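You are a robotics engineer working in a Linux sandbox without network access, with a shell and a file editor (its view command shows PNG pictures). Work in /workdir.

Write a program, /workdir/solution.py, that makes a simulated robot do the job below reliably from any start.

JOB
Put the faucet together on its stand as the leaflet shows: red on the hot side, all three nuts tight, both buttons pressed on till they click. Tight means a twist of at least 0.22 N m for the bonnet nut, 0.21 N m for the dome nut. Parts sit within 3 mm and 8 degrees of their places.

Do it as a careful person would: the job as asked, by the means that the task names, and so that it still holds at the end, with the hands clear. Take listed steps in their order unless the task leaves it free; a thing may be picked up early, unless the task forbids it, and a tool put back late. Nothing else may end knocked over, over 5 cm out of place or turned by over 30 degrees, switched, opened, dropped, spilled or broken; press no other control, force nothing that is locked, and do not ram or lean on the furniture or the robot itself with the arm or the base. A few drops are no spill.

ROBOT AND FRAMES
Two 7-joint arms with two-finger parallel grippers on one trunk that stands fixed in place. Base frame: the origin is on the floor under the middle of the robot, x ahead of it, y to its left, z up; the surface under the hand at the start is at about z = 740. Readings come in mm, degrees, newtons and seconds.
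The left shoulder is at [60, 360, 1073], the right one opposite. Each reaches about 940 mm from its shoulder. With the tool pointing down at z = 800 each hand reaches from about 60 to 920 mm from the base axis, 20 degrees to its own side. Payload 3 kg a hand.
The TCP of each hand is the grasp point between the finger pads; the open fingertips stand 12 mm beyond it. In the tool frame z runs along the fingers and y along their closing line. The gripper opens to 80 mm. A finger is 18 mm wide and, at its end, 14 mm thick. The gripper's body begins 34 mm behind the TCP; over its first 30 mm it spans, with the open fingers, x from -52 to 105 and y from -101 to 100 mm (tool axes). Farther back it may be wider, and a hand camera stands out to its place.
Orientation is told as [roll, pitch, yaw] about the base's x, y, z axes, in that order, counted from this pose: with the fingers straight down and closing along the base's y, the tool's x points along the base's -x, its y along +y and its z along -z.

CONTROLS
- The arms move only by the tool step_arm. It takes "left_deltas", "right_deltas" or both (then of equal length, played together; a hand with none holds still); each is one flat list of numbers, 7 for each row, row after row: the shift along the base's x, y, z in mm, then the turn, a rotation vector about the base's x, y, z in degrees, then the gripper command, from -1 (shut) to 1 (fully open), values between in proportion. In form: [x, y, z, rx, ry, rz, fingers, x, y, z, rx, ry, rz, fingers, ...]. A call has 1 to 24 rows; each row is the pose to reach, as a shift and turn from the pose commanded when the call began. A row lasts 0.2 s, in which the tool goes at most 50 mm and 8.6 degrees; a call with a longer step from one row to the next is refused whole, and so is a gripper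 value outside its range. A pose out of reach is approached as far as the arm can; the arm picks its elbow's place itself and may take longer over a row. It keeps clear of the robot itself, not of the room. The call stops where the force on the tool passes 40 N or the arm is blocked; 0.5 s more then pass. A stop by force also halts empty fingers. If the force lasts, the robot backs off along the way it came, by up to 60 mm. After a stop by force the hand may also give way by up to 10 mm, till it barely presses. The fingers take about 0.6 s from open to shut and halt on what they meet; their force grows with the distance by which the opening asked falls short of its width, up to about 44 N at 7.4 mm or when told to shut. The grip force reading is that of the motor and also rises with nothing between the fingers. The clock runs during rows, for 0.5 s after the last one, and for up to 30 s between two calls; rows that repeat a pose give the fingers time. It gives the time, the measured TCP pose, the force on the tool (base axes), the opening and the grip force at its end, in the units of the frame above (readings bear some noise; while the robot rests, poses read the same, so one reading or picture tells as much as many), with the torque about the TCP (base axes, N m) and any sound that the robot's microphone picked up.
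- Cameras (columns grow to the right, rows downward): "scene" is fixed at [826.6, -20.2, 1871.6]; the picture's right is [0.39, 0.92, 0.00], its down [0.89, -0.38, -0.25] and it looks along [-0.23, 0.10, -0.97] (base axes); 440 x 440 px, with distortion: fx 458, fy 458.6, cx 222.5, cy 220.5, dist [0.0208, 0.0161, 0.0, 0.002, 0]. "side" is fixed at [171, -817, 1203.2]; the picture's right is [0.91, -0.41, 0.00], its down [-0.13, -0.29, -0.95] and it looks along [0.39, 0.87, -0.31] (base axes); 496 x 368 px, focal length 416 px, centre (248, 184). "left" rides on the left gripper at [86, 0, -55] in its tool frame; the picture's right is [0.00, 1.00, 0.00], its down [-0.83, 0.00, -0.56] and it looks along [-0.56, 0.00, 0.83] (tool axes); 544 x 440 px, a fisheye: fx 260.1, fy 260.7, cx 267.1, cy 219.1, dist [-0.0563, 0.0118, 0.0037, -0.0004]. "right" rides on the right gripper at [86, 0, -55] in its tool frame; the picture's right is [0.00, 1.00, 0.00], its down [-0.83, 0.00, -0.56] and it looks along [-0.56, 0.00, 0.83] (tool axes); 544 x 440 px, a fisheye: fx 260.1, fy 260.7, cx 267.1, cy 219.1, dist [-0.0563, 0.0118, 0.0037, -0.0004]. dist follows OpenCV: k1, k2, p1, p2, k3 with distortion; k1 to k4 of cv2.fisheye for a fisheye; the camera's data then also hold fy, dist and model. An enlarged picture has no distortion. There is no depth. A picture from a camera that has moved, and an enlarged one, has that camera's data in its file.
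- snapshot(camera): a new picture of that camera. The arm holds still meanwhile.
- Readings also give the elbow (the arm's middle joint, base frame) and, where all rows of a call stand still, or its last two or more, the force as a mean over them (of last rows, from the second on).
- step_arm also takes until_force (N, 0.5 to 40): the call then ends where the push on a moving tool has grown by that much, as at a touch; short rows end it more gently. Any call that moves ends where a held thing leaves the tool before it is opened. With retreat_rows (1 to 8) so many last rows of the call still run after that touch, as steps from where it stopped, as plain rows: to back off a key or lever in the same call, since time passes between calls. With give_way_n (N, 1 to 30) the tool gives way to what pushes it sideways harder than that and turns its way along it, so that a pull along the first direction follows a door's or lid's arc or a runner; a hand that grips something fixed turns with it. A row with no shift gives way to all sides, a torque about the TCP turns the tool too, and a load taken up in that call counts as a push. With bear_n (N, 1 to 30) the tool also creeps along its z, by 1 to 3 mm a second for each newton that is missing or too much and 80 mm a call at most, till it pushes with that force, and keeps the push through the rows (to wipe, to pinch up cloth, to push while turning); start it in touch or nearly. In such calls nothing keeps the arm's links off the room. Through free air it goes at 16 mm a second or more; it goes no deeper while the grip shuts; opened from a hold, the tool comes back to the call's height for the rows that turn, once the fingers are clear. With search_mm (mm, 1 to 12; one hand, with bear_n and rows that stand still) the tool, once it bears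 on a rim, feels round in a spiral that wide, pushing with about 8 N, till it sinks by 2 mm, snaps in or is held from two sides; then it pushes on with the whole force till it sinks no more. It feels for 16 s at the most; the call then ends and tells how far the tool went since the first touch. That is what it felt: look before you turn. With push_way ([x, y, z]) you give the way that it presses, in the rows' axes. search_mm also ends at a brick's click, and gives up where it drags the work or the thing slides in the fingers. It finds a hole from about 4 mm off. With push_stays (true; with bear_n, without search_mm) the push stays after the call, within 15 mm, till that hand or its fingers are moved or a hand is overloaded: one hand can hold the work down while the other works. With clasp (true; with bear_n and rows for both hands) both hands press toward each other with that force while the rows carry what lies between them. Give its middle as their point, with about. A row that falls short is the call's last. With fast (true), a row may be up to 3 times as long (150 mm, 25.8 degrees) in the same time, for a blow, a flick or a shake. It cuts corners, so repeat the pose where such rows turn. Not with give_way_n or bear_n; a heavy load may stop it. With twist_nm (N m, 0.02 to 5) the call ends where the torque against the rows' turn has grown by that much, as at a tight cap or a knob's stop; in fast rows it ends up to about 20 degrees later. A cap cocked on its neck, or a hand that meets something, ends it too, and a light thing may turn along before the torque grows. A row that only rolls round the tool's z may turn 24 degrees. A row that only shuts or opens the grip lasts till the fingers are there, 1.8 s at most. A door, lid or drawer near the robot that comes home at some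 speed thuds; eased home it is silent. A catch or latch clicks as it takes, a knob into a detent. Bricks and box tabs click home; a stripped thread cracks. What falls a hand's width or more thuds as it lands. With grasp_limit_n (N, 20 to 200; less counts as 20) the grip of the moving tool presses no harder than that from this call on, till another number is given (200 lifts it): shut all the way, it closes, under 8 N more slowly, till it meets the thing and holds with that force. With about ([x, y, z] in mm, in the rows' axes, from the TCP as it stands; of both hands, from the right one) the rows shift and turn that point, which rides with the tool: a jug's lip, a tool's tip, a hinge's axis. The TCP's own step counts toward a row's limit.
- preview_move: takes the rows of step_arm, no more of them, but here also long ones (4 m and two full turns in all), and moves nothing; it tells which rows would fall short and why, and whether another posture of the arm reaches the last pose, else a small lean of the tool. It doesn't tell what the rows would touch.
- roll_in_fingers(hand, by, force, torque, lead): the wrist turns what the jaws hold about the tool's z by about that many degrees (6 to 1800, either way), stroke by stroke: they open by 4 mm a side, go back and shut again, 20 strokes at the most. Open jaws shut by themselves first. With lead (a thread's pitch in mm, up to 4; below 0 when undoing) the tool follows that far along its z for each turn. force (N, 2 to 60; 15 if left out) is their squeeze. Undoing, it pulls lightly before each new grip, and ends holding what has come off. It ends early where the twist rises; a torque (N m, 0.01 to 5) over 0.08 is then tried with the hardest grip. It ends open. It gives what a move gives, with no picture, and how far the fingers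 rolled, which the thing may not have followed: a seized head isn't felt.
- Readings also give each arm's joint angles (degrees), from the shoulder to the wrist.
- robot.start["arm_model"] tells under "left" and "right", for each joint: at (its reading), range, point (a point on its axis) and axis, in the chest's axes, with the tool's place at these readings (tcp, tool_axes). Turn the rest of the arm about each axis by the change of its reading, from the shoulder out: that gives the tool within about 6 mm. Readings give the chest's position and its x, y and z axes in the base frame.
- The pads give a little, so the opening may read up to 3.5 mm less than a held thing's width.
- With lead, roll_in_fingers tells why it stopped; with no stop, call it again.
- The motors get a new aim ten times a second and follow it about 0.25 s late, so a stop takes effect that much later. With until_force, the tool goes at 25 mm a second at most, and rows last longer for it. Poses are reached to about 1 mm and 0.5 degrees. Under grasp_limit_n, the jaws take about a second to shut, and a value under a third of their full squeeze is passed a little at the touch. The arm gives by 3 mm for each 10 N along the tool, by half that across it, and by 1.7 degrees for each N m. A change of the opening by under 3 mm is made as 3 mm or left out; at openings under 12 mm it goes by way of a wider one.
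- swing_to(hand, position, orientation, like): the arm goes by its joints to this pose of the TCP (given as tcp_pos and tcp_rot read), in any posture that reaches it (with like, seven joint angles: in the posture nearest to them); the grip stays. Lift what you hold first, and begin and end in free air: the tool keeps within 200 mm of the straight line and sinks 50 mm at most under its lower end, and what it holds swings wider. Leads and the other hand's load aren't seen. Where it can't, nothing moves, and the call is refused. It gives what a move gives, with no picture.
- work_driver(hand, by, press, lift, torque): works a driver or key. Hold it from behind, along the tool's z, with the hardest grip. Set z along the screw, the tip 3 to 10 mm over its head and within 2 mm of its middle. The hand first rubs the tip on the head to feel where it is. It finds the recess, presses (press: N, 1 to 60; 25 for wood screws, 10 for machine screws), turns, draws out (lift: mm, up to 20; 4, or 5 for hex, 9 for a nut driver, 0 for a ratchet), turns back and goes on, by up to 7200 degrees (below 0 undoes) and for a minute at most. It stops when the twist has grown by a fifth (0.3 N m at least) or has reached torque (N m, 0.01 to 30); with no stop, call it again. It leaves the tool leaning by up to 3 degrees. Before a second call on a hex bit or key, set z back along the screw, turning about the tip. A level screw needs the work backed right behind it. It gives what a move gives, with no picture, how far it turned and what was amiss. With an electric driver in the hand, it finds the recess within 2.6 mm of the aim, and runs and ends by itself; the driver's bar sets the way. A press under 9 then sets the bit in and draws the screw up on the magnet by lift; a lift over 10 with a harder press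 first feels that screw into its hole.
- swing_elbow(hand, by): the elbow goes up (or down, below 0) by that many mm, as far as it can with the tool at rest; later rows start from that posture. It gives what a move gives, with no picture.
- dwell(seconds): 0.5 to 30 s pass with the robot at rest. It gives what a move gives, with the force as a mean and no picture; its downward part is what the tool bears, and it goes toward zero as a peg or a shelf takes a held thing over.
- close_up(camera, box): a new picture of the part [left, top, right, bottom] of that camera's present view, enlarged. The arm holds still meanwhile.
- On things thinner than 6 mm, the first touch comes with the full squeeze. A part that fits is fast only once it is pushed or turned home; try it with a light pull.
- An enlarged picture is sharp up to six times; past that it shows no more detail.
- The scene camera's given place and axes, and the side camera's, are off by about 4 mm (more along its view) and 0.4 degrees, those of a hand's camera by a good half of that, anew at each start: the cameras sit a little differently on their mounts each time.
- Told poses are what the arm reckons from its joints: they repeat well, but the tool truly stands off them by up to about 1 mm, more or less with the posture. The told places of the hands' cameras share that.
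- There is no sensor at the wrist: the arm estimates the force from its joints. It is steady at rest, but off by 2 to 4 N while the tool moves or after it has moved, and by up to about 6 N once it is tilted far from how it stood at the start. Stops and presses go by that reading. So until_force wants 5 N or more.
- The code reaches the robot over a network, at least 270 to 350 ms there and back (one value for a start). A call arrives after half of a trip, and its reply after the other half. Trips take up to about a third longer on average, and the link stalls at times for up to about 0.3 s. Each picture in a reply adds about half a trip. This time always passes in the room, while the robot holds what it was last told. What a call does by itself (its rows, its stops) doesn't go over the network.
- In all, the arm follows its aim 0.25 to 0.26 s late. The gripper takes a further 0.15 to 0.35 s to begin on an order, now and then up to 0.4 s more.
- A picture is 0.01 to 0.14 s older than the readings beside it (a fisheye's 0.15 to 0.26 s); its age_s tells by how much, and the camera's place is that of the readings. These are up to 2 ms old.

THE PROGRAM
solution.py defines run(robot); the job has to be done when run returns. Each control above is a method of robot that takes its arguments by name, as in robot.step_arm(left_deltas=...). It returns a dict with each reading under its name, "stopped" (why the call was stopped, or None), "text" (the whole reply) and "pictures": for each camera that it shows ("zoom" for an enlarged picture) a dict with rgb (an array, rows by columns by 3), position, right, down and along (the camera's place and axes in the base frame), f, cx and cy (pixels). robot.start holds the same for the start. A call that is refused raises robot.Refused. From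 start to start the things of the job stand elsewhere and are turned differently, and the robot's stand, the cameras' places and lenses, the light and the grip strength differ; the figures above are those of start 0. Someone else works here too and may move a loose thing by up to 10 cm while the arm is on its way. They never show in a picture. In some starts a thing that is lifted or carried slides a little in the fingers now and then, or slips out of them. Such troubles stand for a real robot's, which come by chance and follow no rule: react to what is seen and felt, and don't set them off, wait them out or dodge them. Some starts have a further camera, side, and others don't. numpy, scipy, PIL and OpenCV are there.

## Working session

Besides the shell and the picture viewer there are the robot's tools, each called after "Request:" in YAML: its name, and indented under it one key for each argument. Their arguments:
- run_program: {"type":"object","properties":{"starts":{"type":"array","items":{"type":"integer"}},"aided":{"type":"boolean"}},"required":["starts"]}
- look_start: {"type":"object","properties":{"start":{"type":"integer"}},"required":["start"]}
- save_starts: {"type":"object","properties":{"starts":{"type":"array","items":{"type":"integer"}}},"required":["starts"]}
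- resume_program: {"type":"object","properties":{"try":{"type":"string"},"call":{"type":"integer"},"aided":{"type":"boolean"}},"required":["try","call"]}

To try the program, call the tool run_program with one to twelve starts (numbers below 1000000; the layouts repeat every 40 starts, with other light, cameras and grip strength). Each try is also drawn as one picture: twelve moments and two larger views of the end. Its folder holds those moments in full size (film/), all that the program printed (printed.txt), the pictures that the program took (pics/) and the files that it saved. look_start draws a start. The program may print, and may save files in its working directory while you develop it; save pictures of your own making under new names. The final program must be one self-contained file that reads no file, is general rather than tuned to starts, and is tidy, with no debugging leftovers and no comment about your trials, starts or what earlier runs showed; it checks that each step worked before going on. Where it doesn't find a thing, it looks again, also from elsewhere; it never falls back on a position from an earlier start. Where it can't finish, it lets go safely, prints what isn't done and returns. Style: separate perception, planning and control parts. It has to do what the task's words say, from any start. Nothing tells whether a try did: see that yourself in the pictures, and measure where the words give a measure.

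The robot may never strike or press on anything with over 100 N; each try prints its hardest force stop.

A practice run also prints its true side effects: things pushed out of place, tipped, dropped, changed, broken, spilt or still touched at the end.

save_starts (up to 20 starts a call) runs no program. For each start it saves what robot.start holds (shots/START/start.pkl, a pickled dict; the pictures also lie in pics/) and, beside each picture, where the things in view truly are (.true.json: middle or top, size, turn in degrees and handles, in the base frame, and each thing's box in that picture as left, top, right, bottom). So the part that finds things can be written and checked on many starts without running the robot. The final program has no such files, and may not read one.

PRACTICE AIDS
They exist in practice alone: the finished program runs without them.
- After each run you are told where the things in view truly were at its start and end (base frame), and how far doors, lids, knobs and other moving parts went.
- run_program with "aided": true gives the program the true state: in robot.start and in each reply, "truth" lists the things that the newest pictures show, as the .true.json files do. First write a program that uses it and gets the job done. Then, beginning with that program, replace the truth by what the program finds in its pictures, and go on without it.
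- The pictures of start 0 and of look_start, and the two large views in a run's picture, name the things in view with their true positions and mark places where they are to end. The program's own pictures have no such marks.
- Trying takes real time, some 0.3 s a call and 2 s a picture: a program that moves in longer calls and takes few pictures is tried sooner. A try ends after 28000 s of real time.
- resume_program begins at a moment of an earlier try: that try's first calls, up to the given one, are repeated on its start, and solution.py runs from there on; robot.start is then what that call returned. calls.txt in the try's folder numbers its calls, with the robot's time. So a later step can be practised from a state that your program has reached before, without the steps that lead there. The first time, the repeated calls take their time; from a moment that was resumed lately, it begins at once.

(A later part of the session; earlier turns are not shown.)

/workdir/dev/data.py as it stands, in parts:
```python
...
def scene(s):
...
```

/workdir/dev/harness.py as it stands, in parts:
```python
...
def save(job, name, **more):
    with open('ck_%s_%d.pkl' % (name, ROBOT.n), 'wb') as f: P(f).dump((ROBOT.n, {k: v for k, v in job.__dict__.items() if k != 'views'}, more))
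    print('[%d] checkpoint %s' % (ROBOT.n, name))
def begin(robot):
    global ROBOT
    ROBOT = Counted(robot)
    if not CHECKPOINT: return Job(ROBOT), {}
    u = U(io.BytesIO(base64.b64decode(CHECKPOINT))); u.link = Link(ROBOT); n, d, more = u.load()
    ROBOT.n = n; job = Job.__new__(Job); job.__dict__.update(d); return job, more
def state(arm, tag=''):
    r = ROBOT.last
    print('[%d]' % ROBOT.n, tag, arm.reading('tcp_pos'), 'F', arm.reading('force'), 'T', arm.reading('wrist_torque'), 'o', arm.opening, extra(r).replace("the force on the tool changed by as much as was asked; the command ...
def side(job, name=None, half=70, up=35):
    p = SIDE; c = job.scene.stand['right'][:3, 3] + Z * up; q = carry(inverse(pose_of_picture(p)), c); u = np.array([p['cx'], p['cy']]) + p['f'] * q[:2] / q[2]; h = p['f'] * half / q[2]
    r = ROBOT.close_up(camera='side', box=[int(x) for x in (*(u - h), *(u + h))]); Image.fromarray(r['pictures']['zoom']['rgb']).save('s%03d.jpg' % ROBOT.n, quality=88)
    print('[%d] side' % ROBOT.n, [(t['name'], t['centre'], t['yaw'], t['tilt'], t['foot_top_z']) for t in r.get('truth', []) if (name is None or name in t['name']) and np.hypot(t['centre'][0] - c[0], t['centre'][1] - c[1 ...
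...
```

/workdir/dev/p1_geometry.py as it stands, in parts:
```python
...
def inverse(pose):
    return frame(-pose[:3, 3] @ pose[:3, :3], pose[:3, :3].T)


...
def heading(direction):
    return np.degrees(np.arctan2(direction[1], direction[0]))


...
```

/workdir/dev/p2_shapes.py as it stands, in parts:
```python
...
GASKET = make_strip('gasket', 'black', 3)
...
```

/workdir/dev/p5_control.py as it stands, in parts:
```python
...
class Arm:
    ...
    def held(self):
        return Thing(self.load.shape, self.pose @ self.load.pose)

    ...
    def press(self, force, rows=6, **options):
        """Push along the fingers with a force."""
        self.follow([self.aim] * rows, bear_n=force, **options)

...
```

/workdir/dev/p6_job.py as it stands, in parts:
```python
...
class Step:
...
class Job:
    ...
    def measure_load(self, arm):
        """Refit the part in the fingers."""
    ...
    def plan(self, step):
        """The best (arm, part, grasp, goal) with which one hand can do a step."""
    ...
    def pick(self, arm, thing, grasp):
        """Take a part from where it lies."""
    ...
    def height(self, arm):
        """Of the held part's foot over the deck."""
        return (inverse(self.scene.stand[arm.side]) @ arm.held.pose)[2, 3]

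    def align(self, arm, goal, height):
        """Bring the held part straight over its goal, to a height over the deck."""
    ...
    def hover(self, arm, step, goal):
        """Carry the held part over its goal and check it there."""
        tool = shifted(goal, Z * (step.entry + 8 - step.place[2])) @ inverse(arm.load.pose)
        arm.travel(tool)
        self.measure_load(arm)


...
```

```bash
cd /workdir/dev; cat p4_planning.py p5_control.py
```

```text
# ======================================================================== planning

TRAVEL_Z = 890.0        # the hand and its load pass over everything on the table at this height
MOST_STRETCH, EASY_STRETCH = 706.0, 660.0       # from the shoulder to the wrist
MOST_TWIST, EASY_TWIST = 150.0, 110.0           # of the last joint, from the middle of its range

# Where each part is gripped: the height of the TCP over the part's foot, and the part's width there.
GRIPS = {GASKET: (10.5, 55), PLATE: (14, 55), SEAT: (17, 20), BONNET: (18, 35), DOME: (14.5, 28), SLEEVE: (24, 45),
         HANDLE: (18, 40), ROD: (110, 14.6), SPOUT: (36, 30),
         **{shape: (48, 8) for shape in CARTRIDGES.values()}, **{shape: (14, 22) for shape in BUTTONS.values()}}


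class Reach:
    """What an arm can reach with its elbow up."""
    UPPER_ARM, FOREARM, WRIST_LINK, HAND = 327.0, 393.0, 88.0, 207.0

    def __init__(self, start, side):
        model = start['arm_model'][side]
        self.shoulder = np.array(start['chest position']) + np.array(model['point'][0]) @ start['chest axes']
        self.middle_twist = np.mean(model['range'][6]) * np.sign(np.dot(model['axis'][6], model['tool_axes'][2]) * -1)

    def posture(self, pose):
        """The stretch and the twist with which the arm holds the tool in a pose."""
        fingers = pose[:3, 2]
        wrist = flange = pose[:3, 3] - self.HAND * fingers
        for _ in range(3):
            stretch, way = np.linalg.norm(wrist - self.shoulder), unit(wrist - self.shoulder)
            cosine = (self.FOREARM ** 2 + stretch ** 2 - self.UPPER_ARM ** 2) / (2 * self.FOREARM * stretch)
            forearm = turn(unit(np.cross(Z, way)) * (np.degrees(np.arccos(min(cosine, 1.0))) - 12)) @ way
            link = unit(forearm - (forearm @ fingers) * fingers)
            wrist = flange - self.WRIST_LINK * link
        twist = np.degrees(np.arctan2(np.cross(link, pose[:3, 0]) @ fingers, -link @ pose[:3, 0]))
        return np.linalg.norm(wrist - self.shoulder), wrap(twist - self.middle_twist)

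    def cost(self, pose, room=0.0):
        """How awkward a pose is; infinite if it is out of reach or leaves less room than asked to twist."""
        stretch, twist = self.posture(pose)
        twist = abs(twist) + room
        if stretch > MOST_STRETCH or twist > MOST_TWIST:
            return np.inf
        return stretch / 600 + 3 * ramp(stretch, EASY_STRETCH, MOST_STRETCH) + \
            twist / 200 + 2 * ramp(twist, EASY_TWIST, MOST_TWIST)

    def route(self, start, goal, step=45.0):
        """Poses along the straight line to a goal that turn the way round which the last joint allows."""
        first, last = start[:3, :3], goal[:3, :3]
        swing = rotvec_of(turn_between(first[:, 2], last[:, 2]))
        roll = rotvec_of(last @ (turn(swing) @ first).T) @ -last[:, 2]
        unrolled = self.posture(frame(goal[:3, 3], turn(swing) @ first))[1]
        drift = wrap(unrolled - self.posture(start)[1])
        wanted = self.posture(goal)[1] - self.posture(start)[1] - drift
        roll += 360 * round((wanted - roll) / 360) * (abs(roll) > 25)
        shift = goal[:3, 3] - start[:3, 3]
        count = int(np.ceil(max(1, np.linalg.norm(shift) / step, np.hypot(np.linalg.norm(swing), roll) / 8)))
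        return [frame(start[:3, 3] + share * shift, turn(share * swing) @ first @ turn(-Z * share * roll))
                for share in np.arange(1, count + 1) / count]


@dataclass(eq=False)
class Grasp:
    pose: np.ndarray        # of the tool, in the part's frame
    width: float
    cost: float = 0.0
    play: float = 12.0      # how much wider than the part the fingers open

    @property
    def opening(self):
        return self.width + self.play


def tool_pose(position, yaw=0.0, lean=0.0):
    """The tool pointing down, then leaning about its closing line (above 0: the camera rises)."""
    return frame(position, turn(Z * yaw) @ turn(Y * lean) @ TOOL_DOWN)


def plain_grasps(shape):
    """The grasps with which a part can be put in its place."""
    height, width = GRIPS[shape]
    if shape in (GASKET, PLATE):        # at the middle: held to one side, they wedge on the post
        return [Grasp(tool_pose((3.5, 0, height), yaw), width) for yaw in (90, -90)]
    yaws = (0, 180) if shape is SPOUT else np.arange(0, 360, shape.period or 15)
    return [Grasp(tool_pose(Z * height, yaw), width) for yaw in yaws]


def carrying_grasps(thing):
    """All grasps with which a part can be taken from where it lies, leaning ones too."""
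    if thing.shape is SPOUT:
        side, upright_ones = np.sign(thing.pose[2, 1]), []
        for tube, share in ((thing.shape.solids[2], 0.7), (thing.shape.solids[3], 0.45)):
            point = tube.start + share * (tube.end - tube.start) + Y * side * 1.5
            for along in (tube.axis, -tube.axis):
                axes = np.stack([along, np.cross(-side * Y, along), -side * Y], 1)
                upright_ones.append(Grasp(frame(point, axes), 2 * tube.radius))
    elif thing.shape in (GASKET, PLATE):
        height, width = GRIPS[thing.shape]
        upright_ones = [Grasp(tool_pose((3.5, y, height), yaw), width, abs(y) / 40)
                        for y in (-60, -48, -24, 0, 24, 48, 60) for yaw in (90, -90)]
    else:
        upright_ones = plain_grasps(thing.shape)
    grasps = []
    for grasp in upright_ones:
        pad = grasp.pose @ frame(Z * 6)
        for lean in (0, 15, -15, 28, -28, 40, -40):
            pose = pad @ frame(rotation=turn(Y * lean)) @ frame(Z * -6)
            tips = carry(thing.pose @ pose, [(9, 0, FINGERTIP), (-9, 0, FINGERTIP)])[:, 2].min()
            rise = thing.pose[2, :3] * max(0.0, TABLE_Z + 1 - tips)
            grasps.append(Grasp(shifted(pose, rise), grasp.width, grasp.cost + abs(lean) / 10))
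    return grasps


class Obstacles:
    """The things around a place, as points, also lowered: what comes from above has to pass them."""
    DROPS = (0, 12, 25, 50, 80, 120)

    def __init__(self, things, place, span=260):
        self.things, self.points, self.owners = things, np.zeros((0, 3)), np.zeros(0, int)
        for index, thing in enumerate(things):
            skin = thing.skin[np.linalg.norm(thing.skin[:, :2] - place[:2], axis=1) < span]
            if len(skin):
                points = np.vstack([skin - Z * drop for drop in self.DROPS])
                points = points[points[:, 2] > TABLE_Z]
                points = points[np.unique(np.rint(points / 3) @ [1, 1e3, 1e6], return_index=True)[1]]
                self.points = np.vstack([self.points, points])
                self.owners = np.append(self.owners, np.full(len(points), index))

    def clearance(self, body, above=-np.inf):
        """How near a body comes to the points above a height (30 at most), and to which thing."""
        local = carry(inverse(body.pose), self.points)
        best, owner = 30.0, None
        for solid in body.shape.solids:
            low, high = solid.bounds
            near = np.all((local > low - best) & (local < high + best), 1) & (self.points[:, 2] > above)
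            if near.any():
                distances = solid.distance(local[near])
                if distances.min() < best:
                    best, owner = distances.min(), self.things[self.owners[near][distances.argmin()]]
        return best, owner

    def hide(self, tool, point):
        """Whether something stands between the hand's camera and a point."""
        ray = point + np.linspace(0.1, 1, 25)[:, None] * (carry(tool, (86, 0, -55)) - point)
        return any(thing.distance(ray).min() < 0 for thing in self.things)


def crowding(clearance):
    return np.inf if clearance < 1.5 else 4 * ramp(-clearance, -12, -1.5) ** 2


def lowest_point(pose, opening):
    corners = np.vstack([np.stack(np.meshgrid(*np.transpose(solid.bounds)), -1).reshape(-1, 3)
                         for solid in gripper(opening).solids[:-1]])
    return carry(pose, corners)[:, 2].min()


def rate_grasps(reach, thing, grasps, obstacles, enough=6):
    """The best of the grasps that are free and in reach, with their whole costs; also the things in the way."""
    costs = [grasp.cost + max(reach.cost(thing.pose @ grasp.pose),
                              reach.cost(at_height(thing.pose @ grasp.pose, TRAVEL_Z + 30))) for grasp in grasps]
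    rated, blockers = [], []
    for index in np.argsort(costs):
        if costs[index] == np.inf or (len(rated) >= enough and costs[index] > rated[enough - 1].cost):
            break
        grasp = grasps[index]
        tool = thing.pose @ grasp.pose
        for play in (12, 5):
            clearance, blocker = obstacles.clearance(Thing(gripper(grasp.width + play), tool))
            if clearance > 4:
                break
        if crowding(clearance) == np.inf:
            blockers.append(blocker)
        elif lowest_point(tool, grasp.width + play) > TABLE_Z - 1:
            cost = costs[index] + crowding(clearance) + (play < 12) + 2 * obstacles.hide(tool, tool[:3, 3] - Z * 5)
            rated = sorted([*rated, Grasp(grasp.pose, grasp.width, cost, play)], key=lambda other: other.cost)
    return rated, blockers


def rate_goals(reach, grasp, goals, obstacles, room=0.0):
    """The part's goals that the hand can reach with this grasp, as (cost, goal), the best first.

    room is how far the hand must be able to twist either way there.
    """
    rated = []
    for goal in goals:
        tool = goal @ grasp.pose
        cost = max(reach.cost(tool, room), reach.cost(shifted(tool, Z * 100), room))
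        for twist in np.linspace(-room, room, 5 if room else 1) if cost < np.inf else ():
            hand = Thing(gripper(grasp.width + 9), tool @ frame(rotation=turn(Z * twist)))
            cost += crowding(obstacles.clearance(hand)[0] + 1) / (5 if room else 1)
        if cost < np.inf:
            rated.append((cost, goal))
    return sorted(rated, key=lambda entry: entry[0])


def travel_height(tool, load=None):
    """The height of the TCP at which the hand, turned like this, and its load pass over everything."""
    lowest = lowest_point(tool, 40)
    if load is not None:
        lowest = min(lowest, carry(tool, load.skin)[:, 2].min())
    return TRAVEL_Z + tool[2, 3] - lowest


# ========================================================================= control

MOST_ROWS = 24


class Trouble(Exception):
    """Something didn't go as it should."""


class Link:
    """The robot, with its newest readings."""

    def __init__(self, robot):
        self.robot, self.readings = robot, dict(robot.start)

    def call(self, name, **arguments):
        try:
            reply = getattr(self.robot, name)(**arguments)
        except self.robot.Refused as refusal:
            raise Trouble(f'{name} was refused: {refusal}') from refusal
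        self.readings.update(reply)
        return reply


class Arm:
    """One arm with its gripper and its camera."""

    def __init__(self, link, side):
        self.link, self.side = link, side
        self.outward = 1 if side == 'left' else -1
        self.reach, self.camera = Reach(link.readings, side), Camera()
        self.aim = self.pose            # the pose last commanded
        self.fingers = 1.0              # the gripper's command
        self.load = None                # the thing in the fingers, in the tool frame
        picture = link.readings['pictures'][side]
        self.lens = {key: picture[key] for key in ('f', 'cx', 'cy', 'dist')}
        self.picture_size = np.array(picture['rgb'].shape[1::-1])
        self.eye = inverse(self.pose) @ pose_of_picture(picture)

    def reading(self, name):
        return np.array(self.link.readings[f'{self.side}_{name}'])

    @property
    def pose(self):
        angles = Rotation.from_euler('xyz', self.reading('tcp_rot'), degrees=True)
        return frame(self.reading('tcp_pos'), angles.as_matrix() @ TOOL_DOWN)

    @property
    def opening(self):
        return float(self.reading('opening'))

    @property
    def hand(self):
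        return Thing(gripper(self.opening), self.pose)

    @property
    def held(self):
        return Thing(self.load.shape, self.pose @ self.load.pose)

    def rows(self, poses):
        return [float(number) for pose in poses for number in
                (*(pose[:3, 3] - self.aim[:3, 3]), *rotvec_of(pose[:3, :3] @ self.aim[:3, :3].T), self.fingers)]

    def follow(self, poses, **options):
        """Go through the poses, a row each; tells why the arm stopped, if it did."""
        for first in range(0, len(poses), MOST_ROWS - 4):
            part = poses[first:first + MOST_ROWS - 4]
            reply = self.link.call('step_arm', **{f'{self.side}_deltas': self.rows(part)}, **options)
            self.aim = part[-1]
            if reply['stopped'] or 'bear_n' in options or np.linalg.norm((self.pose - self.aim)[:3, 3]) > 2:
                self.aim = self.pose
            if reply['stopped']:
                return reply['stopped']
        return None

    def move(self, *goals, step=45.0):
        """Go straight to each goal in turn, through free air."""
        poses = [self.aim]
        for goal in goals:
            poses += self.reach.route(poses[-1], goal, step)
        stopped = self.follow(poses[1:])
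        miss = inverse(goals[-1]) @ self.pose
        if stopped or np.linalg.norm(miss[:3, 3]) > 4 or np.linalg.norm(rotvec_of(miss[:3, :3])) > 3:
            raise Trouble(f'the {self.side} arm fell short of a pose ({stopped or "out of reach"})')

    def travel(self, goal, step=45.0):
        """Go up, over everything on the table, and down to a goal."""
        height = max(travel_height(self.aim, self.load), travel_height(goal, self.load))
        way = [at_height(self.aim, height)] * bool(self.aim[2, 3] < height) + \
              [at_height(goal, height)] * bool(goal[2, 3] < height)
        self.move(*way, goal, step=step)

    def park(self):
        rest = tool_pose((380, 520 * self.outward, 1060))
        if np.linalg.norm(self.aim - rest) > 10:
            self.travel(rest)

    def feel(self, shift, force=8.0, step=2.0):
        """Move by a shift till something is touched; tells whether something was."""
        return bool(self.follow(self.reach.route(self.aim, shifted(self.aim, shift), step), until_force=force))

    def press(self, force, rows=6, **options):
        """Push along the fingers with a force."""
        self.follow([self.aim] * rows, bear_n=force, **options)

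    def set_opening(self, width):
        """The fingers go to this opening during the next move."""
        self.fingers = float(np.clip(width / 40 - 1, -1, 1))

    def open(self, width):
        self.set_opening(width)
        self.load = None
        self.follow([self.aim])

    def shut(self, force=200.0):
        self.set_opening(0)
        self.follow([self.aim], grasp_limit_n=force)

    def close_up(self, box):
        box = np.clip(np.rint(box), 0, np.tile(self.picture_size, 2)).astype(int)
        reply = self.link.call('close_up', camera=self.side, box=box.tolist())
        return View(reply['pictures']['zoom'], self.camera, self.hand)

    def look(self, point, span):
        """A view of what lies within a span of a point."""
        ray = carry(inverse(self.pose @ self.eye), point)
        angle = np.arctan2(np.hypot(*ray[:2]), ray[2])
        bent = angle * (1 + np.dot(self.lens['dist'], angle ** np.array([2, 4, 6, 8])))
        centre = np.array([self.lens['cx'], self.lens['cy']]) + self.lens['f'] * bent * unit(ray[:2])
        half = self.lens['f'] * np.clip(np.arctan2(span, np.linalg.norm(ray)), 0.15, 0.7)
        centre = np.clip(centre, half, self.picture_size - half)
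        return self.close_up([*(centre - half), *(centre + half)])
```

```bash
cd /workdir/dev; cat p6_job.py harness.py build.py x1.py x2.py x3.py off.py viz.py data.py ../mont.py ../truth.py
```

```text
# ============================================================================= job

@dataclass(eq=False)
class Step:
    title: str
    shape: Shape
    place: tuple            # of the part's foot, in the stand's frame
    entry: float            # the height of its foot from which it may touch the stand
    action: str
    room: float = 0.0       # how far the hand twists either way there


class Job:
    def __init__(self, robot):
        self.link = Link(robot)
        self.arms = [Arm(self.link, side) for side in ('left', 'right')]
        self.scene = Scene()

    def other(self, arm):
        return self.arms[arm is self.arms[0]]

    # ---- looking

    def sweep(self, arm):
        """Views from above of the arm's half of the table."""
        self.other(arm).park()
        views = []
        for x, y, lean in ((500, 430, 12), (740, 430, 0), (720, 140, 0), (500, 140, 12)):
            arm.travel(tool_pose((x, y * arm.outward, 1060), lean=lean))
            views.append(arm.look(carry(arm.pose, (38, 0, 125)), 102))
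        arm.camera.table_colour = np.median([view.rgb[::4, ::4] for view in views], axis=(0, 1, 2))
        return views

    def calibrate(self, arm, guess):
        """Learn where the stand is for this hand, and how its camera sits, from six views."""
        self.other(arm).park()
        views = []
        for x, y, z, yaw in ((-50, 0, 190, 0), (40, 0, 130, 0), (0, -20, 130, 90), (0, 50, 190, 90),
                             (-40, 0, 130, 175), (20, 20, 190, 175)):
            pose = tool_pose(guess.position + (x, y * arm.outward, z), -yaw * arm.outward)
            if arm.reach.cost(pose) < np.inf:
                arm.travel(pose)
                views.append(arm.look(guess.position, 125))
        slid = [slide_onto_edges(about_middle(guess, turn(Z * yaw)), views, grid(X, Y, 8, 1)) for yaw in range(-4, 5, 2)]
        stand = fit(max(slid, key=lambda thing: thing.score), views, [5, 5, 0, 0, 0, 3], reach=6, camera=arm.camera)
        log('calibrated', arm.side, stand, len(views))
        if stand.score < 0.45:
            raise Trouble('the stand was not seen clearly')
        self.scene.stand[arm.side] = stand.pose

    def survey(self):
        views = [view for arm in self.arms for view in self.sweep(arm)]
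        if len(self.scene.stand) < 2:
            guesses = Mosaic(views).candidates(STAND, 1)
            if not guesses:
                raise Trouble('the stand was not found')
            for arm in self.arms[::-1]:
                self.calibrate(arm, guesses[0])
        self.scene.loose = []
        self.scene.take_stock('right', Mosaic(views))
        log('survey; missing', [shape.name for shape in self.scene.missing()], len(self.scene.furniture))

    def locate(self, arm, thing, views):
        """Refit a lying part to close views."""
        others = self.scene.around(arm.side, thing)
        if thing.shape is ROD:
            found = fit(thing, views, [1.5, 1.5, 0, 2, 2, 0], others, reach=4)
        else:
            found = refit(thing, views, others)
            if found.score < 0.55 or thing.shape.period:
                found = max(found, settle(variants(found), views, others, 4), key=lambda fitted: fitted.score - 0.03)
        log('  locate', found, 'moved', found.position - thing.position)
        if found.score < 0.3:
            raise Trouble(f'the {thing.shape.name} is not where it was')
        thing.pose = found.pose

    def measure_load(self, arm):
        """Refit the part in the fingers."""
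        held = arm.held
        view = arm.look(held.middle, max(held.shape.radius, held.shape.height / 2) + 12)
        found = fit(held, [view], [1.5, 0.2, 1.5, 0.5, 3, 0.5], axes=arm.pose[:3, :3])
        change = inverse(arm.pose) @ found.pose @ inverse(arm.load.pose)
        log('  in hand', found, 'shift', carry(change, (0, 0, 0)), 'turn', rotvec_of(change[:3, :3]), show=(view, [found]))
        arm.load = Thing(held.shape, inverse(arm.pose) @ found.pose, found.score)

    # ---- taking

    def goals(self, step, side):
        yaws = [0] if step.shape.period == 360 else range(0, 360, 15)
        return [self.scene.stand[side] @ frame(step.place, turn(Z * yaw)) for yaw in yaws]

    def plan(self, step):
        """The best (arm, part, grasp, goal) with which one hand can do a step."""
        plans = []
        for thing in [thing for thing in self.scene.loose if thing.shape is step.shape]:
            for arm in self.arms:
                things = self.scene.things(arm.side, thing)
                grasps, _ = rate_grasps(arm.reach, thing, plain_grasps(step.shape), Obstacles(things, thing.position))
                goals = self.goals(step, arm.side)
                obstacles = Obstacles(things, goals[0][:3, 3])
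                for grasp in grasps[:1] if len(goals) > 1 else grasps:
                    for cost, goal in rate_goals(arm.reach, grasp, goals, obstacles, step.room)[:1]:
                        plans.append((cost + grasp.cost, arm, thing, grasp, goal))
        log('plans', [(round(p[0], 1), p[1].side) for p in plans])
        return min(plans, key=lambda plan: plan[0])[1:] if plans else None

    def pick(self, arm, thing, grasp):
        """Take a part from where it lies."""
        self.other(arm).park()
        arm.set_opening(grasp.opening)
        tool = thing.pose @ grasp.pose
        arm.travel(at_height(tool, travel_height(tool)))
        self.scene.review(arm.side, arm.look(thing.middle, 130))
        span = max(thing.shape.radius, thing.shape.height / 2) + 15
        views = [arm.look(thing.middle, span)]
        self.locate(arm, thing, views)
        if not thing.shape.leans:
            grasp = Grasp(inverse(thing.pose) @ frame(carry(thing.pose, grasp.pose[:3, 3]), tool[:3, :3]), grasp.width)
        tool = thing.pose @ grasp.pose
        drop = max(thing.skin[:, 2].max() - lowest_point(tool, grasp.opening), 0) + 6
        arm.move(shifted(tool, Z * (drop + 15)), shifted(tool, Z * drop))
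        views = views * thing.shape.leans + [arm.look(thing.middle, span)]
        self.locate(arm, thing, views)
        tool = thing.pose @ grasp.pose
        arm.move(shifted(tool, Z * drop))
        if arm.feel(-Z * drop, 12, 4) and arm.pose[2, 3] > tool[2, 3] + 2.5:
            raise Trouble(f'the fingers met something beside the {thing.shape.name}')
        if not thing.shape.leans:
            self.locate(arm, thing, [arm.look(thing.middle, span)])
        arm.shut()
        log('  gripped', arm.opening, arm.reading('gripper_force'), (inverse(tool) @ arm.pose)[:3, 3])
        self.scene.loose.remove(thing)
        if not grasp.width - 4.5 < arm.opening < grasp.width + 2.5:
            raise Trouble(f'the fingers missed the {thing.shape.name}')
        load = inverse(arm.pose) @ thing.pose
        load[1, 3] = inverse(grasp.pose)[1, 3]
        arm.load = Thing(thing.shape, load)
        self.measure_load(arm)
        arm.move(shifted(arm.aim, Z * 30), step=15)

    # ---- placing

    def height(self, arm):
        """Of the held part's foot over the deck."""
        return (inverse(self.scene.stand[arm.side]) @ arm.held.pose)[2, 3]

    def align(self, arm, goal, height):
        """Bring the held part straight over its goal, to a height over the deck."""
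        tool = at_height(goal, self.scene.stand[arm.side][2, 3] + height) @ inverse(arm.load.pose)
        arm.move(shifted(tool, Z * 5), tool, step=5)
        for _ in range(5):
            miss = (goal - arm.held.pose)[:3, 3] * (X + Y)
            if np.linalg.norm(miss) < 0.35:
                break
            arm.move(shifted(arm.aim, 0.7 * miss + Z * 4), shifted(arm.aim, 0.7 * miss), step=4)
        log('  aligned', _, miss[:2], rotvec_of((inverse(goal) @ arm.held.pose)[:3, :3]))

    def sink(self, arm, height, force):
        """Lower the held part to a height over the deck, as far as a force takes it."""
        while True:
            before = self.height(arm)
            stopped = arm.feel(Z * (height - before), force, 1.5)
            log('  sank', (inverse(self.scene.stand[arm.side]) @ arm.held.pose)[:3, 3], stopped)
            if not stopped or self.height(arm) < height + 0.7 or self.height(arm) > before - 1.5:
                return self.height(arm)

    def enter(self, arm, goal, entry, depth):
        """Thread the held part on, from the height at which it may first touch."""
        for offset in ((0, 0), (0, 0), (0.6, 0), (-0.6, 0), (0, 0.6), (0, -0.6)):
            self.align(arm, shifted(goal, (*offset, 0)), entry + 1.5)
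            if self.sink(arm, entry - depth, 8) < entry - depth + 1.2:
                return
        raise Trouble(f'the {arm.load.shape.name} would not go on')

    def hover(self, arm, step, goal):
        """Carry the held part over its goal and check it there."""
        tool = shifted(goal, Z * (step.entry + 8 - step.place[2])) @ inverse(arm.load.pose)
        arm.travel(tool)
        self.measure_load(arm)


def run(robot):
    Job(robot).survey()

# ---- dev harness
import pickle, io, base64, zlib, time
from PIL import Image
np.set_printoptions(precision=2, suppress=True, linewidth=200)
SHAPES = {s.name: s for s in [STAND, ROD, HOLDER, RACK, LEAFLET, *LOOSE_PARTS]}
class Counted:
    def __init__(s, robot, n=0): s.r, s.n, s.start, s.Refused, s.last = robot, n, robot.start, robot.Refused, robot.start
    def __getattr__(s, k):
        def f(**a):
            s.n += 1; r = getattr(s.r, k)(**a); s.last = r
            for t in r.get('truth', []): pass
            if 'sound' in r.get('text', '').lower() or 'click' in r.get('text', '') or 'thud' in r.get('text', ''): print('   [%d] heard:' % s.n, extra(r))
            return r
        return f
def extra(r):
    return ' | '.join(l[:260] for l in r['text'].split('\n') if not l.startswith(('clock', 'left_', 'right_', 'chest', 'left joints', 'right joints')))
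ROBOT = None; SHOWN = [0]
def fmt(a):
    if isinstance(a, Thing): return '%s@%s y%.1f t%.1f s%.2f' % (a.shape.name, a.position.round(1), heading(a.pose[:, 0]), tilt_of(a.pose), a.score)
    if isinstance(a, (float, np.floating)): return '%.2f' % a
    return str(a)
def log(*a, show=None):
    print('[%d]' % ROBOT.n, *map(fmt, a))
    if show:
        view, things = show[:2]; im = view.rgb.astype(np.uint8).copy()
        for t in things:
            for u in Trace(view, t, show[2] if len(show) > 2 else ()).pixels: cv2.circle(im, tuple((u * 16).astype(int).tolist()), 12, (255, 0, 255), -1, cv2.LINE_AA, 4)
        Image.fromarray(im).save('v%03d.jpg' % ROBOT.n, quality=88)
class P(pickle.Pickler):
    def persistent_id(s, o):
        if isinstance(o, Shape): return o.name
        if isinstance(o, Link): return 'link'
        if isinstance(o, type) and o.__module__ == Link.__module__: return 'class ' + o.__name__
class U(pickle.Unpickler):
    def persistent_load(s, k): return s.link if k == 'link' else globals()[k[6:]] if k.startswith('class ') else SHAPES[k]
def save(job, name, **more):
    with open('ck_%s_%d.pkl' % (name, ROBOT.n), 'wb') as f: P(f).dump((ROBOT.n, {k: v for k, v in job.__dict__.items() if k != 'views'}, more))
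    print('[%d] checkpoint %s' % (ROBOT.n, name))
def begin(robot):
    global ROBOT
    ROBOT = Counted(robot)
    if not CHECKPOINT: return Job(ROBOT), {}
    u = U(io.BytesIO(base64.b64decode(CHECKPOINT))); u.link = Link(ROBOT); n, d, more = u.load()
    ROBOT.n = n; job = Job.__new__(Job); job.__dict__.update(d); return job, more
def state(arm, tag=''):
    r = ROBOT.last
    print('[%d]' % ROBOT.n, tag, arm.reading('tcp_pos'), 'F', arm.reading('force'), 'T', arm.reading('wrist_torque'), 'o', arm.opening, extra(r).replace("the force on the tool changed by as much as was asked; the commanded pose now lies on the row's line, as far along as the tool got", 'F'))
def side(job, name=None, half=70, up=35):
    p = SIDE; c = job.scene.stand['right'][:3, 3] + Z * up; q = carry(inverse(pose_of_picture(p)), c); u = np.array([p['cx'], p['cy']]) + p['f'] * q[:2] / q[2]; h = p['f'] * half / q[2]
    r = ROBOT.close_up(camera='side', box=[int(x) for x in (*(u - h), *(u + h))]); Image.fromarray(r['pictures']['zoom']['rgb']).save('s%03d.jpg' % ROBOT.n, quality=88)
    print('[%d] side' % ROBOT.n, [(t['name'], t['centre'], t['yaw'], t['tilt'], t['foot_top_z']) for t in r.get('truth', []) if (name is None or name in t['name']) and np.hypot(t['centre'][0] - c[0], t['centre'][1] - c[1]) < 70])
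SIDE = dict(position=np.array([171, -817, 1203.2]), right=np.array([0.91, -0.41, 0.00]), down=np.array([-0.13, -0.29, -0.95]), along=np.array([0.39, 0.87, -0.31]), f=416, cx=248, cy=184)
import glob,sys,base64
d='/workdir/dev/'
src=''.join(open(f).read().rstrip()+'\n\n\n' for f in sorted(glob.glob(d+'p[0-9]_*.py')))
ck=''
if len(sys.argv)>2:
    f=glob.glob('/workdir/runs/%s_*/ck_%s_*.pkl'%(sys.argv[2],sys.argv[3]))[0]; print(f)
    ck=base64.b64encode(open(f,'rb').read()).decode()
open('/workdir/solution.py','w').write(src+open(d+'harness.py').read()+'CHECKPOINT=%r\n'%ck+open(d+sys.argv[1]).read())
def run(robot):
    job,_=begin(robot)
    for shape,z in ((GASKET,28.5),(PLATE,25)):
        step=Step('gasket',shape,(0,0,z+5),75,'')
        arm,thing,grasp,goal=job.plan(step); job.pick(arm,thing,grasp); job.hover(arm,step,goal)
        job.enter(arm,goal,63,8); job.sink(arm,32,15); state(arm); job.measure_load(arm)
        job.sink(arm,z,10); state(arm); side(job,shape.name)
        arm.open(63); side(job,shape.name); arm.move(shifted(arm.aim,Z*70))
        job.scene.built.append(Thing(shape,frame(Z*3*(shape is PLATE)))); save(job,shape.name[-5:])
def run(robot):
    job,m=begin(robot); arm,goal=m['arm'],m['goal']; job.measure_load(arm)
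    def rep(t): rel=inverse(job.scene.stand[arm.side])@arm.held.pose; state(arm,'%s h %s y%.1f'%(t,rel[:3,3],heading(rel[:,0])))
    job.align(arm,shifted(goal,(.2,-.4,0)),64); rep('al')
    for k in range(5):
        a=np.arange(1,20)*2*np.pi/6; r=1.2*np.minimum(1,np.minimum(np.arange(1,20),np.arange(18,-1,-1))/2)
        arm.follow([shifted(arm.aim,(q*np.cos(t),q*np.sin(t),0)) for q,t in zip(r,a)],bear_n=5); rep('circ')
    job.measure_load(arm); side(job,'gasket')
def run(robot):
    job,m=begin(robot); arm=m['arm']; rng=np.random.default_rng(0)
    arm.move(shifted(arm.aim,Z*70)); base=arm.aim
    def err(g): return np.r_[(arm.pose-g)[:2,3],rotvec_of(arm.pose[:3,:3]@g[:3,:3].T)[2]]
    def spiral(r0,n=12,per=4,dz=0):
        k=np.arange(1,n+1); a=k*2*np.pi/per; r=r0*np.minimum(1-k/n,1)
        arm.follow([shifted(arm.aim,(q*np.cos(t),q*np.sin(t),dz*j/n)) for q,t,j in zip(r,a,k)])
    for mode in 'ABCD':
      for tr in range(4):
        g=shifted(base,np.r_[rng.uniform(-30,30,2),0]); arm.move(shifted(g,Z*25),g); E=[err(g)]
        for it in range(3):
            e=np.r_[err(g)[:2],0]
            if mode=='A': arm.move(shifted(arm.aim,-e))
            if mode=='B':
                if it: arm.aim=arm.aim; arm.move(shifted(arm.aim,-e))
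                spiral(3)
            if mode=='C': t=shifted(arm.aim,-e); arm.move(shifted(t,Z*10),t,step=5)
            if mode=='D': t=shifted(arm.aim,-e); arm.move(shifted(t,(5,5,8)),shifted(t,Z*6),t,step=5)
            E.append(err(g))
        for k in range(3): arm.feel(-Z*10,10,2); E.append(err(g))
        print(mode,' '.join('%+.1f,%+.1f'%tuple(e[:2])+(' |' if i in(0,3) else '') for i,e in enumerate(E)),'yaw %.1f'%E[-1][2])
from viz import *
import lib,pickle,glob,data
np.set_printoptions(precision=2,suppress=True,linewidth=200)
SHAPES={s.name:s for s in [STAND,ROD,HOLDER,RACK,LEAFLET,*LOOSE_PARTS]}
class U(pickle.Unpickler):
    def persistent_load(s,k): return None if k=='link' else getattr(lib,k[6:]) if k.startswith('class ') else SHAPES[k]
def ck(run,name):
    n,d,more=U(open(glob.glob('/workdir/runs/%s*/ck_%s_*.pkl'%(run,name))[0],'rb')).load()
    job=Job.__new__(Job); job.__dict__.update(d); return job,more
lib.log=lambda *a,**k: print(*a)
from lib import *
from PIL import Image
def overlay(view,things,screens=(),crop=None,size=None,gamma=1):
    im=(255*(view.rgb/255)**(1/gamma)).astype(np.uint8)
    pts=[Trace(view,t,screens).pixels for t in things]
    allp=np.vstack(pts) if pts and sum(map(len,pts)) else np.array([[0,0],[543,543.]])
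    if crop is None: x0,y0,w=0,0,im.shape[1]
    else:
        c=(allp.min(0)+allp.max(0))/2; w=(allp.max(0)-allp.min(0)).max()*crop; x0,y0=c-w/2
    size=size or int(w); k=size/w
    im=cv2.warpAffine(im,np.array([[k,0,-x0*k],[0,k,-y0*k]],float),(size,size),flags=cv2.INTER_CUBIC)
    for P in pts:
        for u in P: cv2.circle(im,tuple((((u-[x0,y0])*k)*16).astype(int).tolist()),10,(255,0,255),-1,cv2.LINE_AA,4)
    return im
def sheet(ims,cols,out='/tmp/m1.png'):
    h,w=ims[0].shape[:2]; rows=(len(ims)+cols-1)//cols; M=np.zeros((rows*h,cols*w,3),np.uint8)
    for k,im in enumerate(ims): M[k//cols*h:k//cols*h+h,k%cols*w:k%cols*w+w]=cv2.resize(im,(w,h))
    Image.fromarray(M).save(out)
def ortho(view,pose,half,size=600,z=0,gamma=1.3,step=10):
    t=np.linspace(-half,half,size); xx,yy=np.meshgrid(t,-t)
    P=carry(pose,np.stack([xx,yy,xx*0+z],-1)); im=sample(view.rgb,view.project(P)[0]); im=(255*(im/255)**(1/gamma)).astype(np.uint8)
    for g in np.arange(-200,201,step):
        if abs(g)<half:
            for h in np.arange(-200,201,step):
                u=int(round((g+half)/(2*half)*(size-1))); v=int(round((half-h)/(2*half)*(size-1)))
                cv2.circle(im,(u,v),2 if g==0 or h==0 else 1,(255,0,255),-1)
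    return im
import json,glob,numpy as np
from PIL import Image
def pic(path):
    p=json.load(open(path[:-4]+'.json'))
    for k in ('position','right','down','along'): p[k]=np.array(p[k])
    p['rgb']=np.array(Image.open(path).convert('RGB')); return p
def load(start,run='010'):
    d=f'/workdir/runs/{run}_start{start}'; idx=json.load(open(d+'/index.json')); fs=sorted(glob.glob(d+'/pics/*_zoom.png'))
    assert len(fs)==len(idx),(len(fs),len(idx))
    for e,f in zip(idx,fs): e['pic']=pic(f)
    return idx
STARTS=[4,5,9,11,14,16,17,18,19]
def scene(s):
    import pickle, lib
    cal=pickle.load(open('/workdir/dev/cal.pkl','rb'))[s]
    idx=load(s); cams={h:lib.Camera() for h in('left','right')}
    for h in cams: cams[h].mount=cal['mount'][h]; cams[h].table_colour=cal['table'][h]
    T={}
    for e in idx:
        e['view']=lib.View(e['pic'],cams[e['hand']],lib.Thing(lib.gripper(80),lib.frame(e['tcp'],np.array(e['R']))))
        for t in e['truth']: T[(t['name'],tuple(t['centre']))]=t
    return idx,list(T.values()),lib.Thing(lib.STAND,cal['stand'])
def truth_of(e,T):
    return min((t for t in T if t['name']==e['tag']),key=lambda t:np.hypot(t['centre'][0]-e['tcp'][0],t['centre'][1]-e['tcp'][1]))
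import sys
from PIL import Image
def montage(files,out,cols,scale=1.0):
    ims=[Image.open(f).convert('RGB') for f in files]
    w=max(i.width for i in ims); h=max(i.height for i in ims)
    rows=(len(ims)+cols-1)//cols
    M=Image.new('RGB',(w*cols,h*rows))
    for k,i in enumerate(ims): M.paste(i,((k%cols)*w,(k//cols)*h))
    if scale!=1: M=M.resize((int(M.width*scale),int(M.height*scale)),Image.LANCZOS)
    M.save(out)
if __name__=='__main__':
    montage(sys.argv[4:],sys.argv[1],int(sys.argv[2]),float(sys.argv[3]))
import json,numpy as np
def load(i):
    th={}
    for c in ['scene','left','right','side']:
        try: t=json.load(open(f'/workdir/shots/{i}/pics/000_{c}.true.json'))['things']
        except Exception: continue
        for x in t: th[(x['name'],tuple(x['centre']))]=x
    return [th[k] for k in sorted(th)]
```

View /workdir/start0/pics/000_side.png

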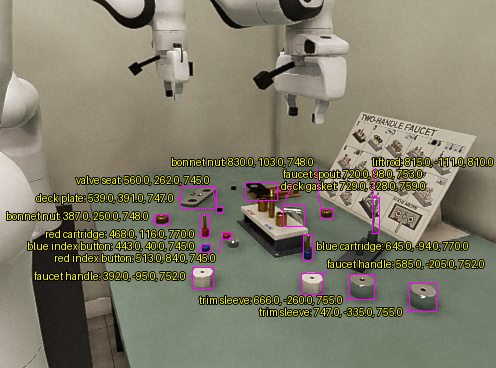

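View /workdir/start0/pics/000_scene.png

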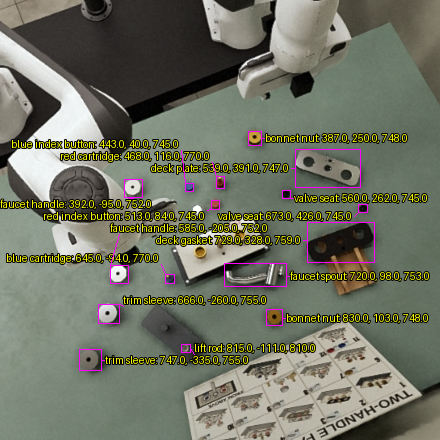

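```bash
cd /workdir/runs; ls; cat 018_start0/printed.txt | cut -c1-250; ls 018_start0 018_start0/pics | head -60; tail -5 018_start0/calls.txt | cut -c1-300
```

```text
002_start0
003_start0
004_start0
005_start0
006_start0
007_start0
008_start20000
009_start0
010_start1
010_start11
010_start14
010_start16
010_start17
010_start18
010_start19
010_start4
010_start5
010_start9
011_start0
012_start0
013_start0
014_start0
015_start0
016_start0
017_start0
018_start0
[44] plans [(np.float64(4.1), 'left')]
[47]   locate gasket@[724.4 329.  758.4] y-3.5 t0.3 s0.90 moved [ 0.57 -0.06  0.23]
[49]   locate gasket@[724.5 329.  758.3] y-3.4 t0.8 s0.81 moved [ 0.08 -0.02 -0.14]
[52]   gripped 54.30 43.3 [ 0.4  -0.18 -0.56]
[53]   in hand gasket@[724.4 329.  758.3] y-3.5 t0.5 s0.77 shift [-0.04  0.12  0.04] turn [0.31 0.07 0.05]
[56]   in hand gasket@[624.7  51.6 873.1] y-0.0 t0.5 s0.71 shift [-0.01  0.02 -0.02] turn [ 0.32 -0.11  0.01]
[59]   aligned 2 [0.13 0.13] [ 0.18  0.15 -0.08]
[60]   sank [ 0.47 -0.53 61.32] True
[61]   sank [ 0.51 -0.55 61.21] True
[67]   aligned 4 [-0.29  0.45] [ 0.08  0.05 -0.08]
[68]   sank [ 0.11  0.15 61.21] True
[69]   sank [ 0.11  0.15 61.21] True
[72]   aligned 2 [-0.29 -0.15] [ 0.08  0.05 -0.08]
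[73]   sank [ 1.01 -0.45 60.71] True
[74]   sank [ 1.01 -0.45 60.71] True
[77]   aligned 2 [ 0.21 -0.28] [-0.22  0.05  0.22]
[78]   sank [-0.41  0.18 61.32] True
[79]   sank [-0.41  0.08 61.32] True
[81]   aligned 1 [-0.19 -0.28] [-0.22  0.05  0.22]
[82]   sank [ 0.39  0.48 60.82] True
[83]   sank [ 0.39  0.48 60.82] True
[84]   aligned 0 [-0.02  0.1 ] [ 0.28 -0.15 -0.28]
[85]   sank [ 0.42 -0.5  61.01] True
[86]   sank [ 0.42 -0.5  60.91] True
Traceback (most recent call last):
  File "solution.py", line 1357, in run
    job.enter(arm,goal,63,8); job.sink(arm,32,15); state(arm); job.measure_load(arm)
    ~~~~~~~~~^^^^^^^^^^^^^^^
  File "solution.py", line 1285, in enter
    raise Trouble(f'the {arm.load.shape.name} would not go on')
<run_path>.Trouble: the gasket would not go on
018_start0:
calls.txt
film
film.png
pics
printed.txt
solution.py
v053.jpg
v056.jpg

018_start0/pics:
058_zoom.json
058_zoom.png
060_zoom.json
060_zoom.png
061_zoom.json
061_zoom.png
064_zoom.json
064_zoom.png
069_zoom.json
069_zoom.png
073_zoom.json
073_zoom.png
82 142.2 s step_arm
83 143.8 s step_arm
84 145.3 s step_arm
85 147.8 s step_arm
86 149.8 s step_arm
```

```bash
cd /workdir/runs; for r in 013 014 015 016; do echo == $r; cut -c1-330 ${r}_start0/printed.txt | tail -22; done
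```

```text
== 013
[44] plans [(np.float64(8.6), 'left')]
[47]   locate gasket@[724.5 329.2 758.2] y-3.4 t0.7 s0.85 moved [0.67 0.09 0.03]
[49]   locate gasket@[724.6 329.1 758.3] y-3.5 t1.0 s0.78 moved [ 0.07 -0.08  0.11]
[52]   gripped 53.70 43.7 [ 0.22 -0.15 -0.47]
[53]   in hand gasket@[724.7 329.1 758.5] y-3.6 t0.7 s0.67 shift [-0.02  0.3  -0.08] turn [0.32 0.03 0.12]
[57]   in hand gasket@[624.7  50.8 871.1] y-0.1 t0.4 s0.79 shift [0.27 0.31 0.3 ] turn [ 0.48  0.02 -0.05]
[58]   stand stand@[624.7  50.8 790. ] y0.1 t0.0 s0.14 [ 0.05  0.15 -0.  ]
[59]   aligned [-0.15  0.49 -0.47] [0.02 0.1  0.28]
[60]   aligned [-0.55 -0.11  0.63] [0.02 0.1  0.28]
[60] checkpoint hover
[61]   in hand gasket@[624.1  50.3 856.4] y0.4 t0.3 s0.83 shift [-0.23  0.03  0.19] turn [ 0.17 -0.01 -0.  ]
[62] side [('deck gasket', [628.0, 50.0, 858.0], -90.0, 0, [856.0, 859.0])]
[63] h 61.3 [627.9   2.3 859.8] F [ 0.  -0.3  1.3] T [-0.12 -0.13  0.29] o 53.7 stopped in row 6 (left hand): F
[64]   in hand gasket@[624.5  50.5 851.6] y0.5 t0.6 s0.74 shift [ 0.31  0.09 -0.25] turn [0.07 0.14 0.06]
[65] side [('deck gasket', [628.0, 50.0, 853.0], -90.0, 1, [850.0, 855.0])]
[66] h 60.9 [627.7   2.2 859.5] F [-1.6 -0.4  0.8] T [-0.11 -0.28  0.18] o 53.7 stopped in row 4 (left hand): F
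[67] side [('deck gasket', [628.0, 50.0, 852.0], -90.0, 1, [850.0, 855.0])]
[70] side [('deck gasket', [628.0, 50.0, 852.0], -90.0, 1, [850.0, 855.0])]
== 014
[61]   in hand gasket@[624.   50.6 856.4] y0.3 t0.4 s0.81 shift [ 0.19 -0.31  0.06] turn [ 0.33 -0.04  0.02]
[63] (0.5, 0) h [ 1.03 -0.06 60.56] [628.8   2.3 859.1] F [-0.3 -0.3  1.3] T [-0.11 -0.11  0.3 ] o 53.7 stopped in row 8 (left hand): F
[66] (1, 0) h [ 0.89 -0.   61.78] [629.1   2.4 860.4] F [ 0.2 -1.3  0.3] T [-0.01 -0.13  0.12] o 53.7 stopped in row 6 (left hand): F
[69] (0.5, 0.6) h [ 0.58  1.09 62.92] [628.6   3.4 861.1] F [-0.3 -1.2  0.8] T [-0.03 -0.11  0.18] o 53.7 stopped in row 5 (left hand): F
[72] (0.5, -0.6) h [ 0.75 -0.78 63.08] [628.9   1.6 861.6] F [-0.2 -0.1  1.3] T [-0.07 -0.24  0.17] o 53.7 stopped in row 6 (left hand): F
[75] (-0.5, 0) h [-1.07 -0.95 63.05] [627.1   1.4 861.4] F [0.3 1.  0.9] T [-0.23 -0.09  0.09] o 53.7 stopped in row 7 (left hand): F
[78] (0, 0.7) h [ 0.45  0.42 61.98] [628.3   2.8 860.6] F [-1.  -0.9  1.5] T [-0.07 -0.3   0.05] o 53.7 stopped in row 6 (left hand): F
Traceback (most recent call last):
  File "solution.py", line 1341, in run
    arm.feel(-Z*12,7,1.5); rel=inverse(job.scene.stand[arm.side])@arm.held.pose; state(arm,'%s h %s'%((dx,dy),rel[:3,3])); arm.move(shifted(arm.aim,Z*(67-rel[2,3])),step=4)
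                                                                                                                           ~~~~~~~~^^^^^^^^^^^^^^^^^^^^^^^^^^^^^^^^^^^^^^^^^
  File "solution.py", line 1062, in move
    raise Trouble(f'the {self.side} arm fell short of a pose ({stopped or "out of reach"})')
<run_path>.Trouble: the left arm fell short of a pose (out of reach)
== 015
[61]   in hand gasket@[624.   50.6 856.4] y0.3 t0.4 s0.80 shift [ 0.19 -0.31  0.06] turn [ 0.33 -0.04  0.02]
[62] al h [ 0.83 -0.07 64.08] [628.6   2.3 862.7] F [-0.7  0.   0.4] T [-0.11 -0.17  0.18] o 53.7 
[63] p5 h [ 1.05  0.07 61.33] [628.9   2.4 859.7] F [-0.8  0.6  5.2] T [ 0.06 -0.08  0.23] o 53.7 
[64]   in hand gasket@[625.7  50.6 851.4] y-0.1 t0.6 s0.73 shift [-0.1   0.03  0.01] turn [0.06 0.08 0.01]
[65] search h [ 0.32  0.06 55.5 ] [625.6   2.3 853.4] F [-0.5  0.2  1.7] T [-0.01 -0.27  0.21] o 53.7 the left tool went since the first touch: [-3.3, 0.1, -6.1] | stopped in row 6 (left hand): it sank and bears again, or is held from two sides; the commanded pose is now the measured one
[66]   in hand gasket@[624.8  50.5 847.2] y-3.0 t2.6 s0.82 shift [-0.39  0.   -0.39] turn [-0.06  1.53 -0.04]
[67] side [('deck gasket', [629.0, 50.0, 848.0], -93.0, 3, [843.0, 854.0])]
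[68] p12 h [ 0.49  0.03 56.53] [625.9   2.4 852.1] F [-3.2  1.6 10.8] T [ 0.25 -0.22  0.29] o 53.7 
[69]   in hand gasket@[625.   50.6 846.8] y-2.9 t4.0 s0.82 shift [-0.08 -0.05  0.16] turn [ 0.    0.56 -0.02]
[70] side [('deck gasket', [629.0, 50.0, 848.0], -93.0, 4, [840.0, 856.0])]
== 016
[61]   in hand gasket@[624.   50.6 856.4] y0.3 t0.4 s0.80 shift [ 0.19 -0.31  0.06] turn [ 0.33 -0.04  0.02]
[62] al h [ 0.73 -0.17 64.38] y-0.2 [628.5   2.2 863. ] F [-0.9 -0.1  0.4] T [-0.1  -0.14  0.13] o 53.7 
[63] circ h [ 0.83 -0.23 60.93] y-0.2 [628.6   2.1 859.3] F [-1.3 -0.2  4.5] T [ 0.09 -0.42  0.19] o 53.7 
[64] circ h [ 0.75 -0.23 60.63] y-0.1 [628.6   2.1 859. ] F [-1.1  0.3  3.8] T [ 0.04 -0.28  0.25] o 53.7 
[65] circ h [ 0.93 -0.14 60.44] y-0.2 [628.7   2.2 858.9] F [-0.7 -0.3  2.3] T [-0.03 -0.15  0.23] o 53.7 
[66] circ h [ 0.75 -0.13 60.13] y-0.1 [628.6   2.2 858.5] F [-0.9 -0.2  4. ] T [ 0.13 -0.19  0.21] o 53.7 
[67] circ h [ 0.85 -0.12 59.81] y-0.1 [628.7   2.2 858.1] F [0.4 1.3 3.5] T [-0.05 -0.18  0.17] o 53.7 
[68]   in hand gasket@[625.8  50.2 850.2] y-0.1 t1.0 s0.77 shift [-0.38  0.36 -0.07] turn [ 0.01  0.37 -0.01]
[69] side [('deck gasket', [629.0, 50.0, 851.0], -90.0, 1, [848.0, 854.0])]
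```

```bash
cd /workdir/dev; cat > x1.py <<'EOF'
def run(robot):
    job,_=begin(robot)
    step=Step('gasket',GASKET,(0,0,33.5),75,'')
    arm,thing,grasp,goal=job.plan(step); job.pick(arm,thing,grasp); job.hover(arm,step,goal)
    job.align(arm,goal,65); save(job,'hover',arm=arm,goal=goal)
    def rep(t): rel=inverse(job.scene.stand[arm.side])@arm.held.pose; state(arm,'%s h %s y%.1f'%(t,rel[:3,3],heading(rel[:,0])))
    for f in (4,8,12,16,20,25):
        arm.press(f,rows=5); rep('p%d'%f)
        if job.height(arm)<40: break
    job.measure_load(arm); side(job,'gasket')
EOF
python build.py x1.py 012 survey
```

```text
/workdir/runs/012_start0/ck_survey_44.pkl
```

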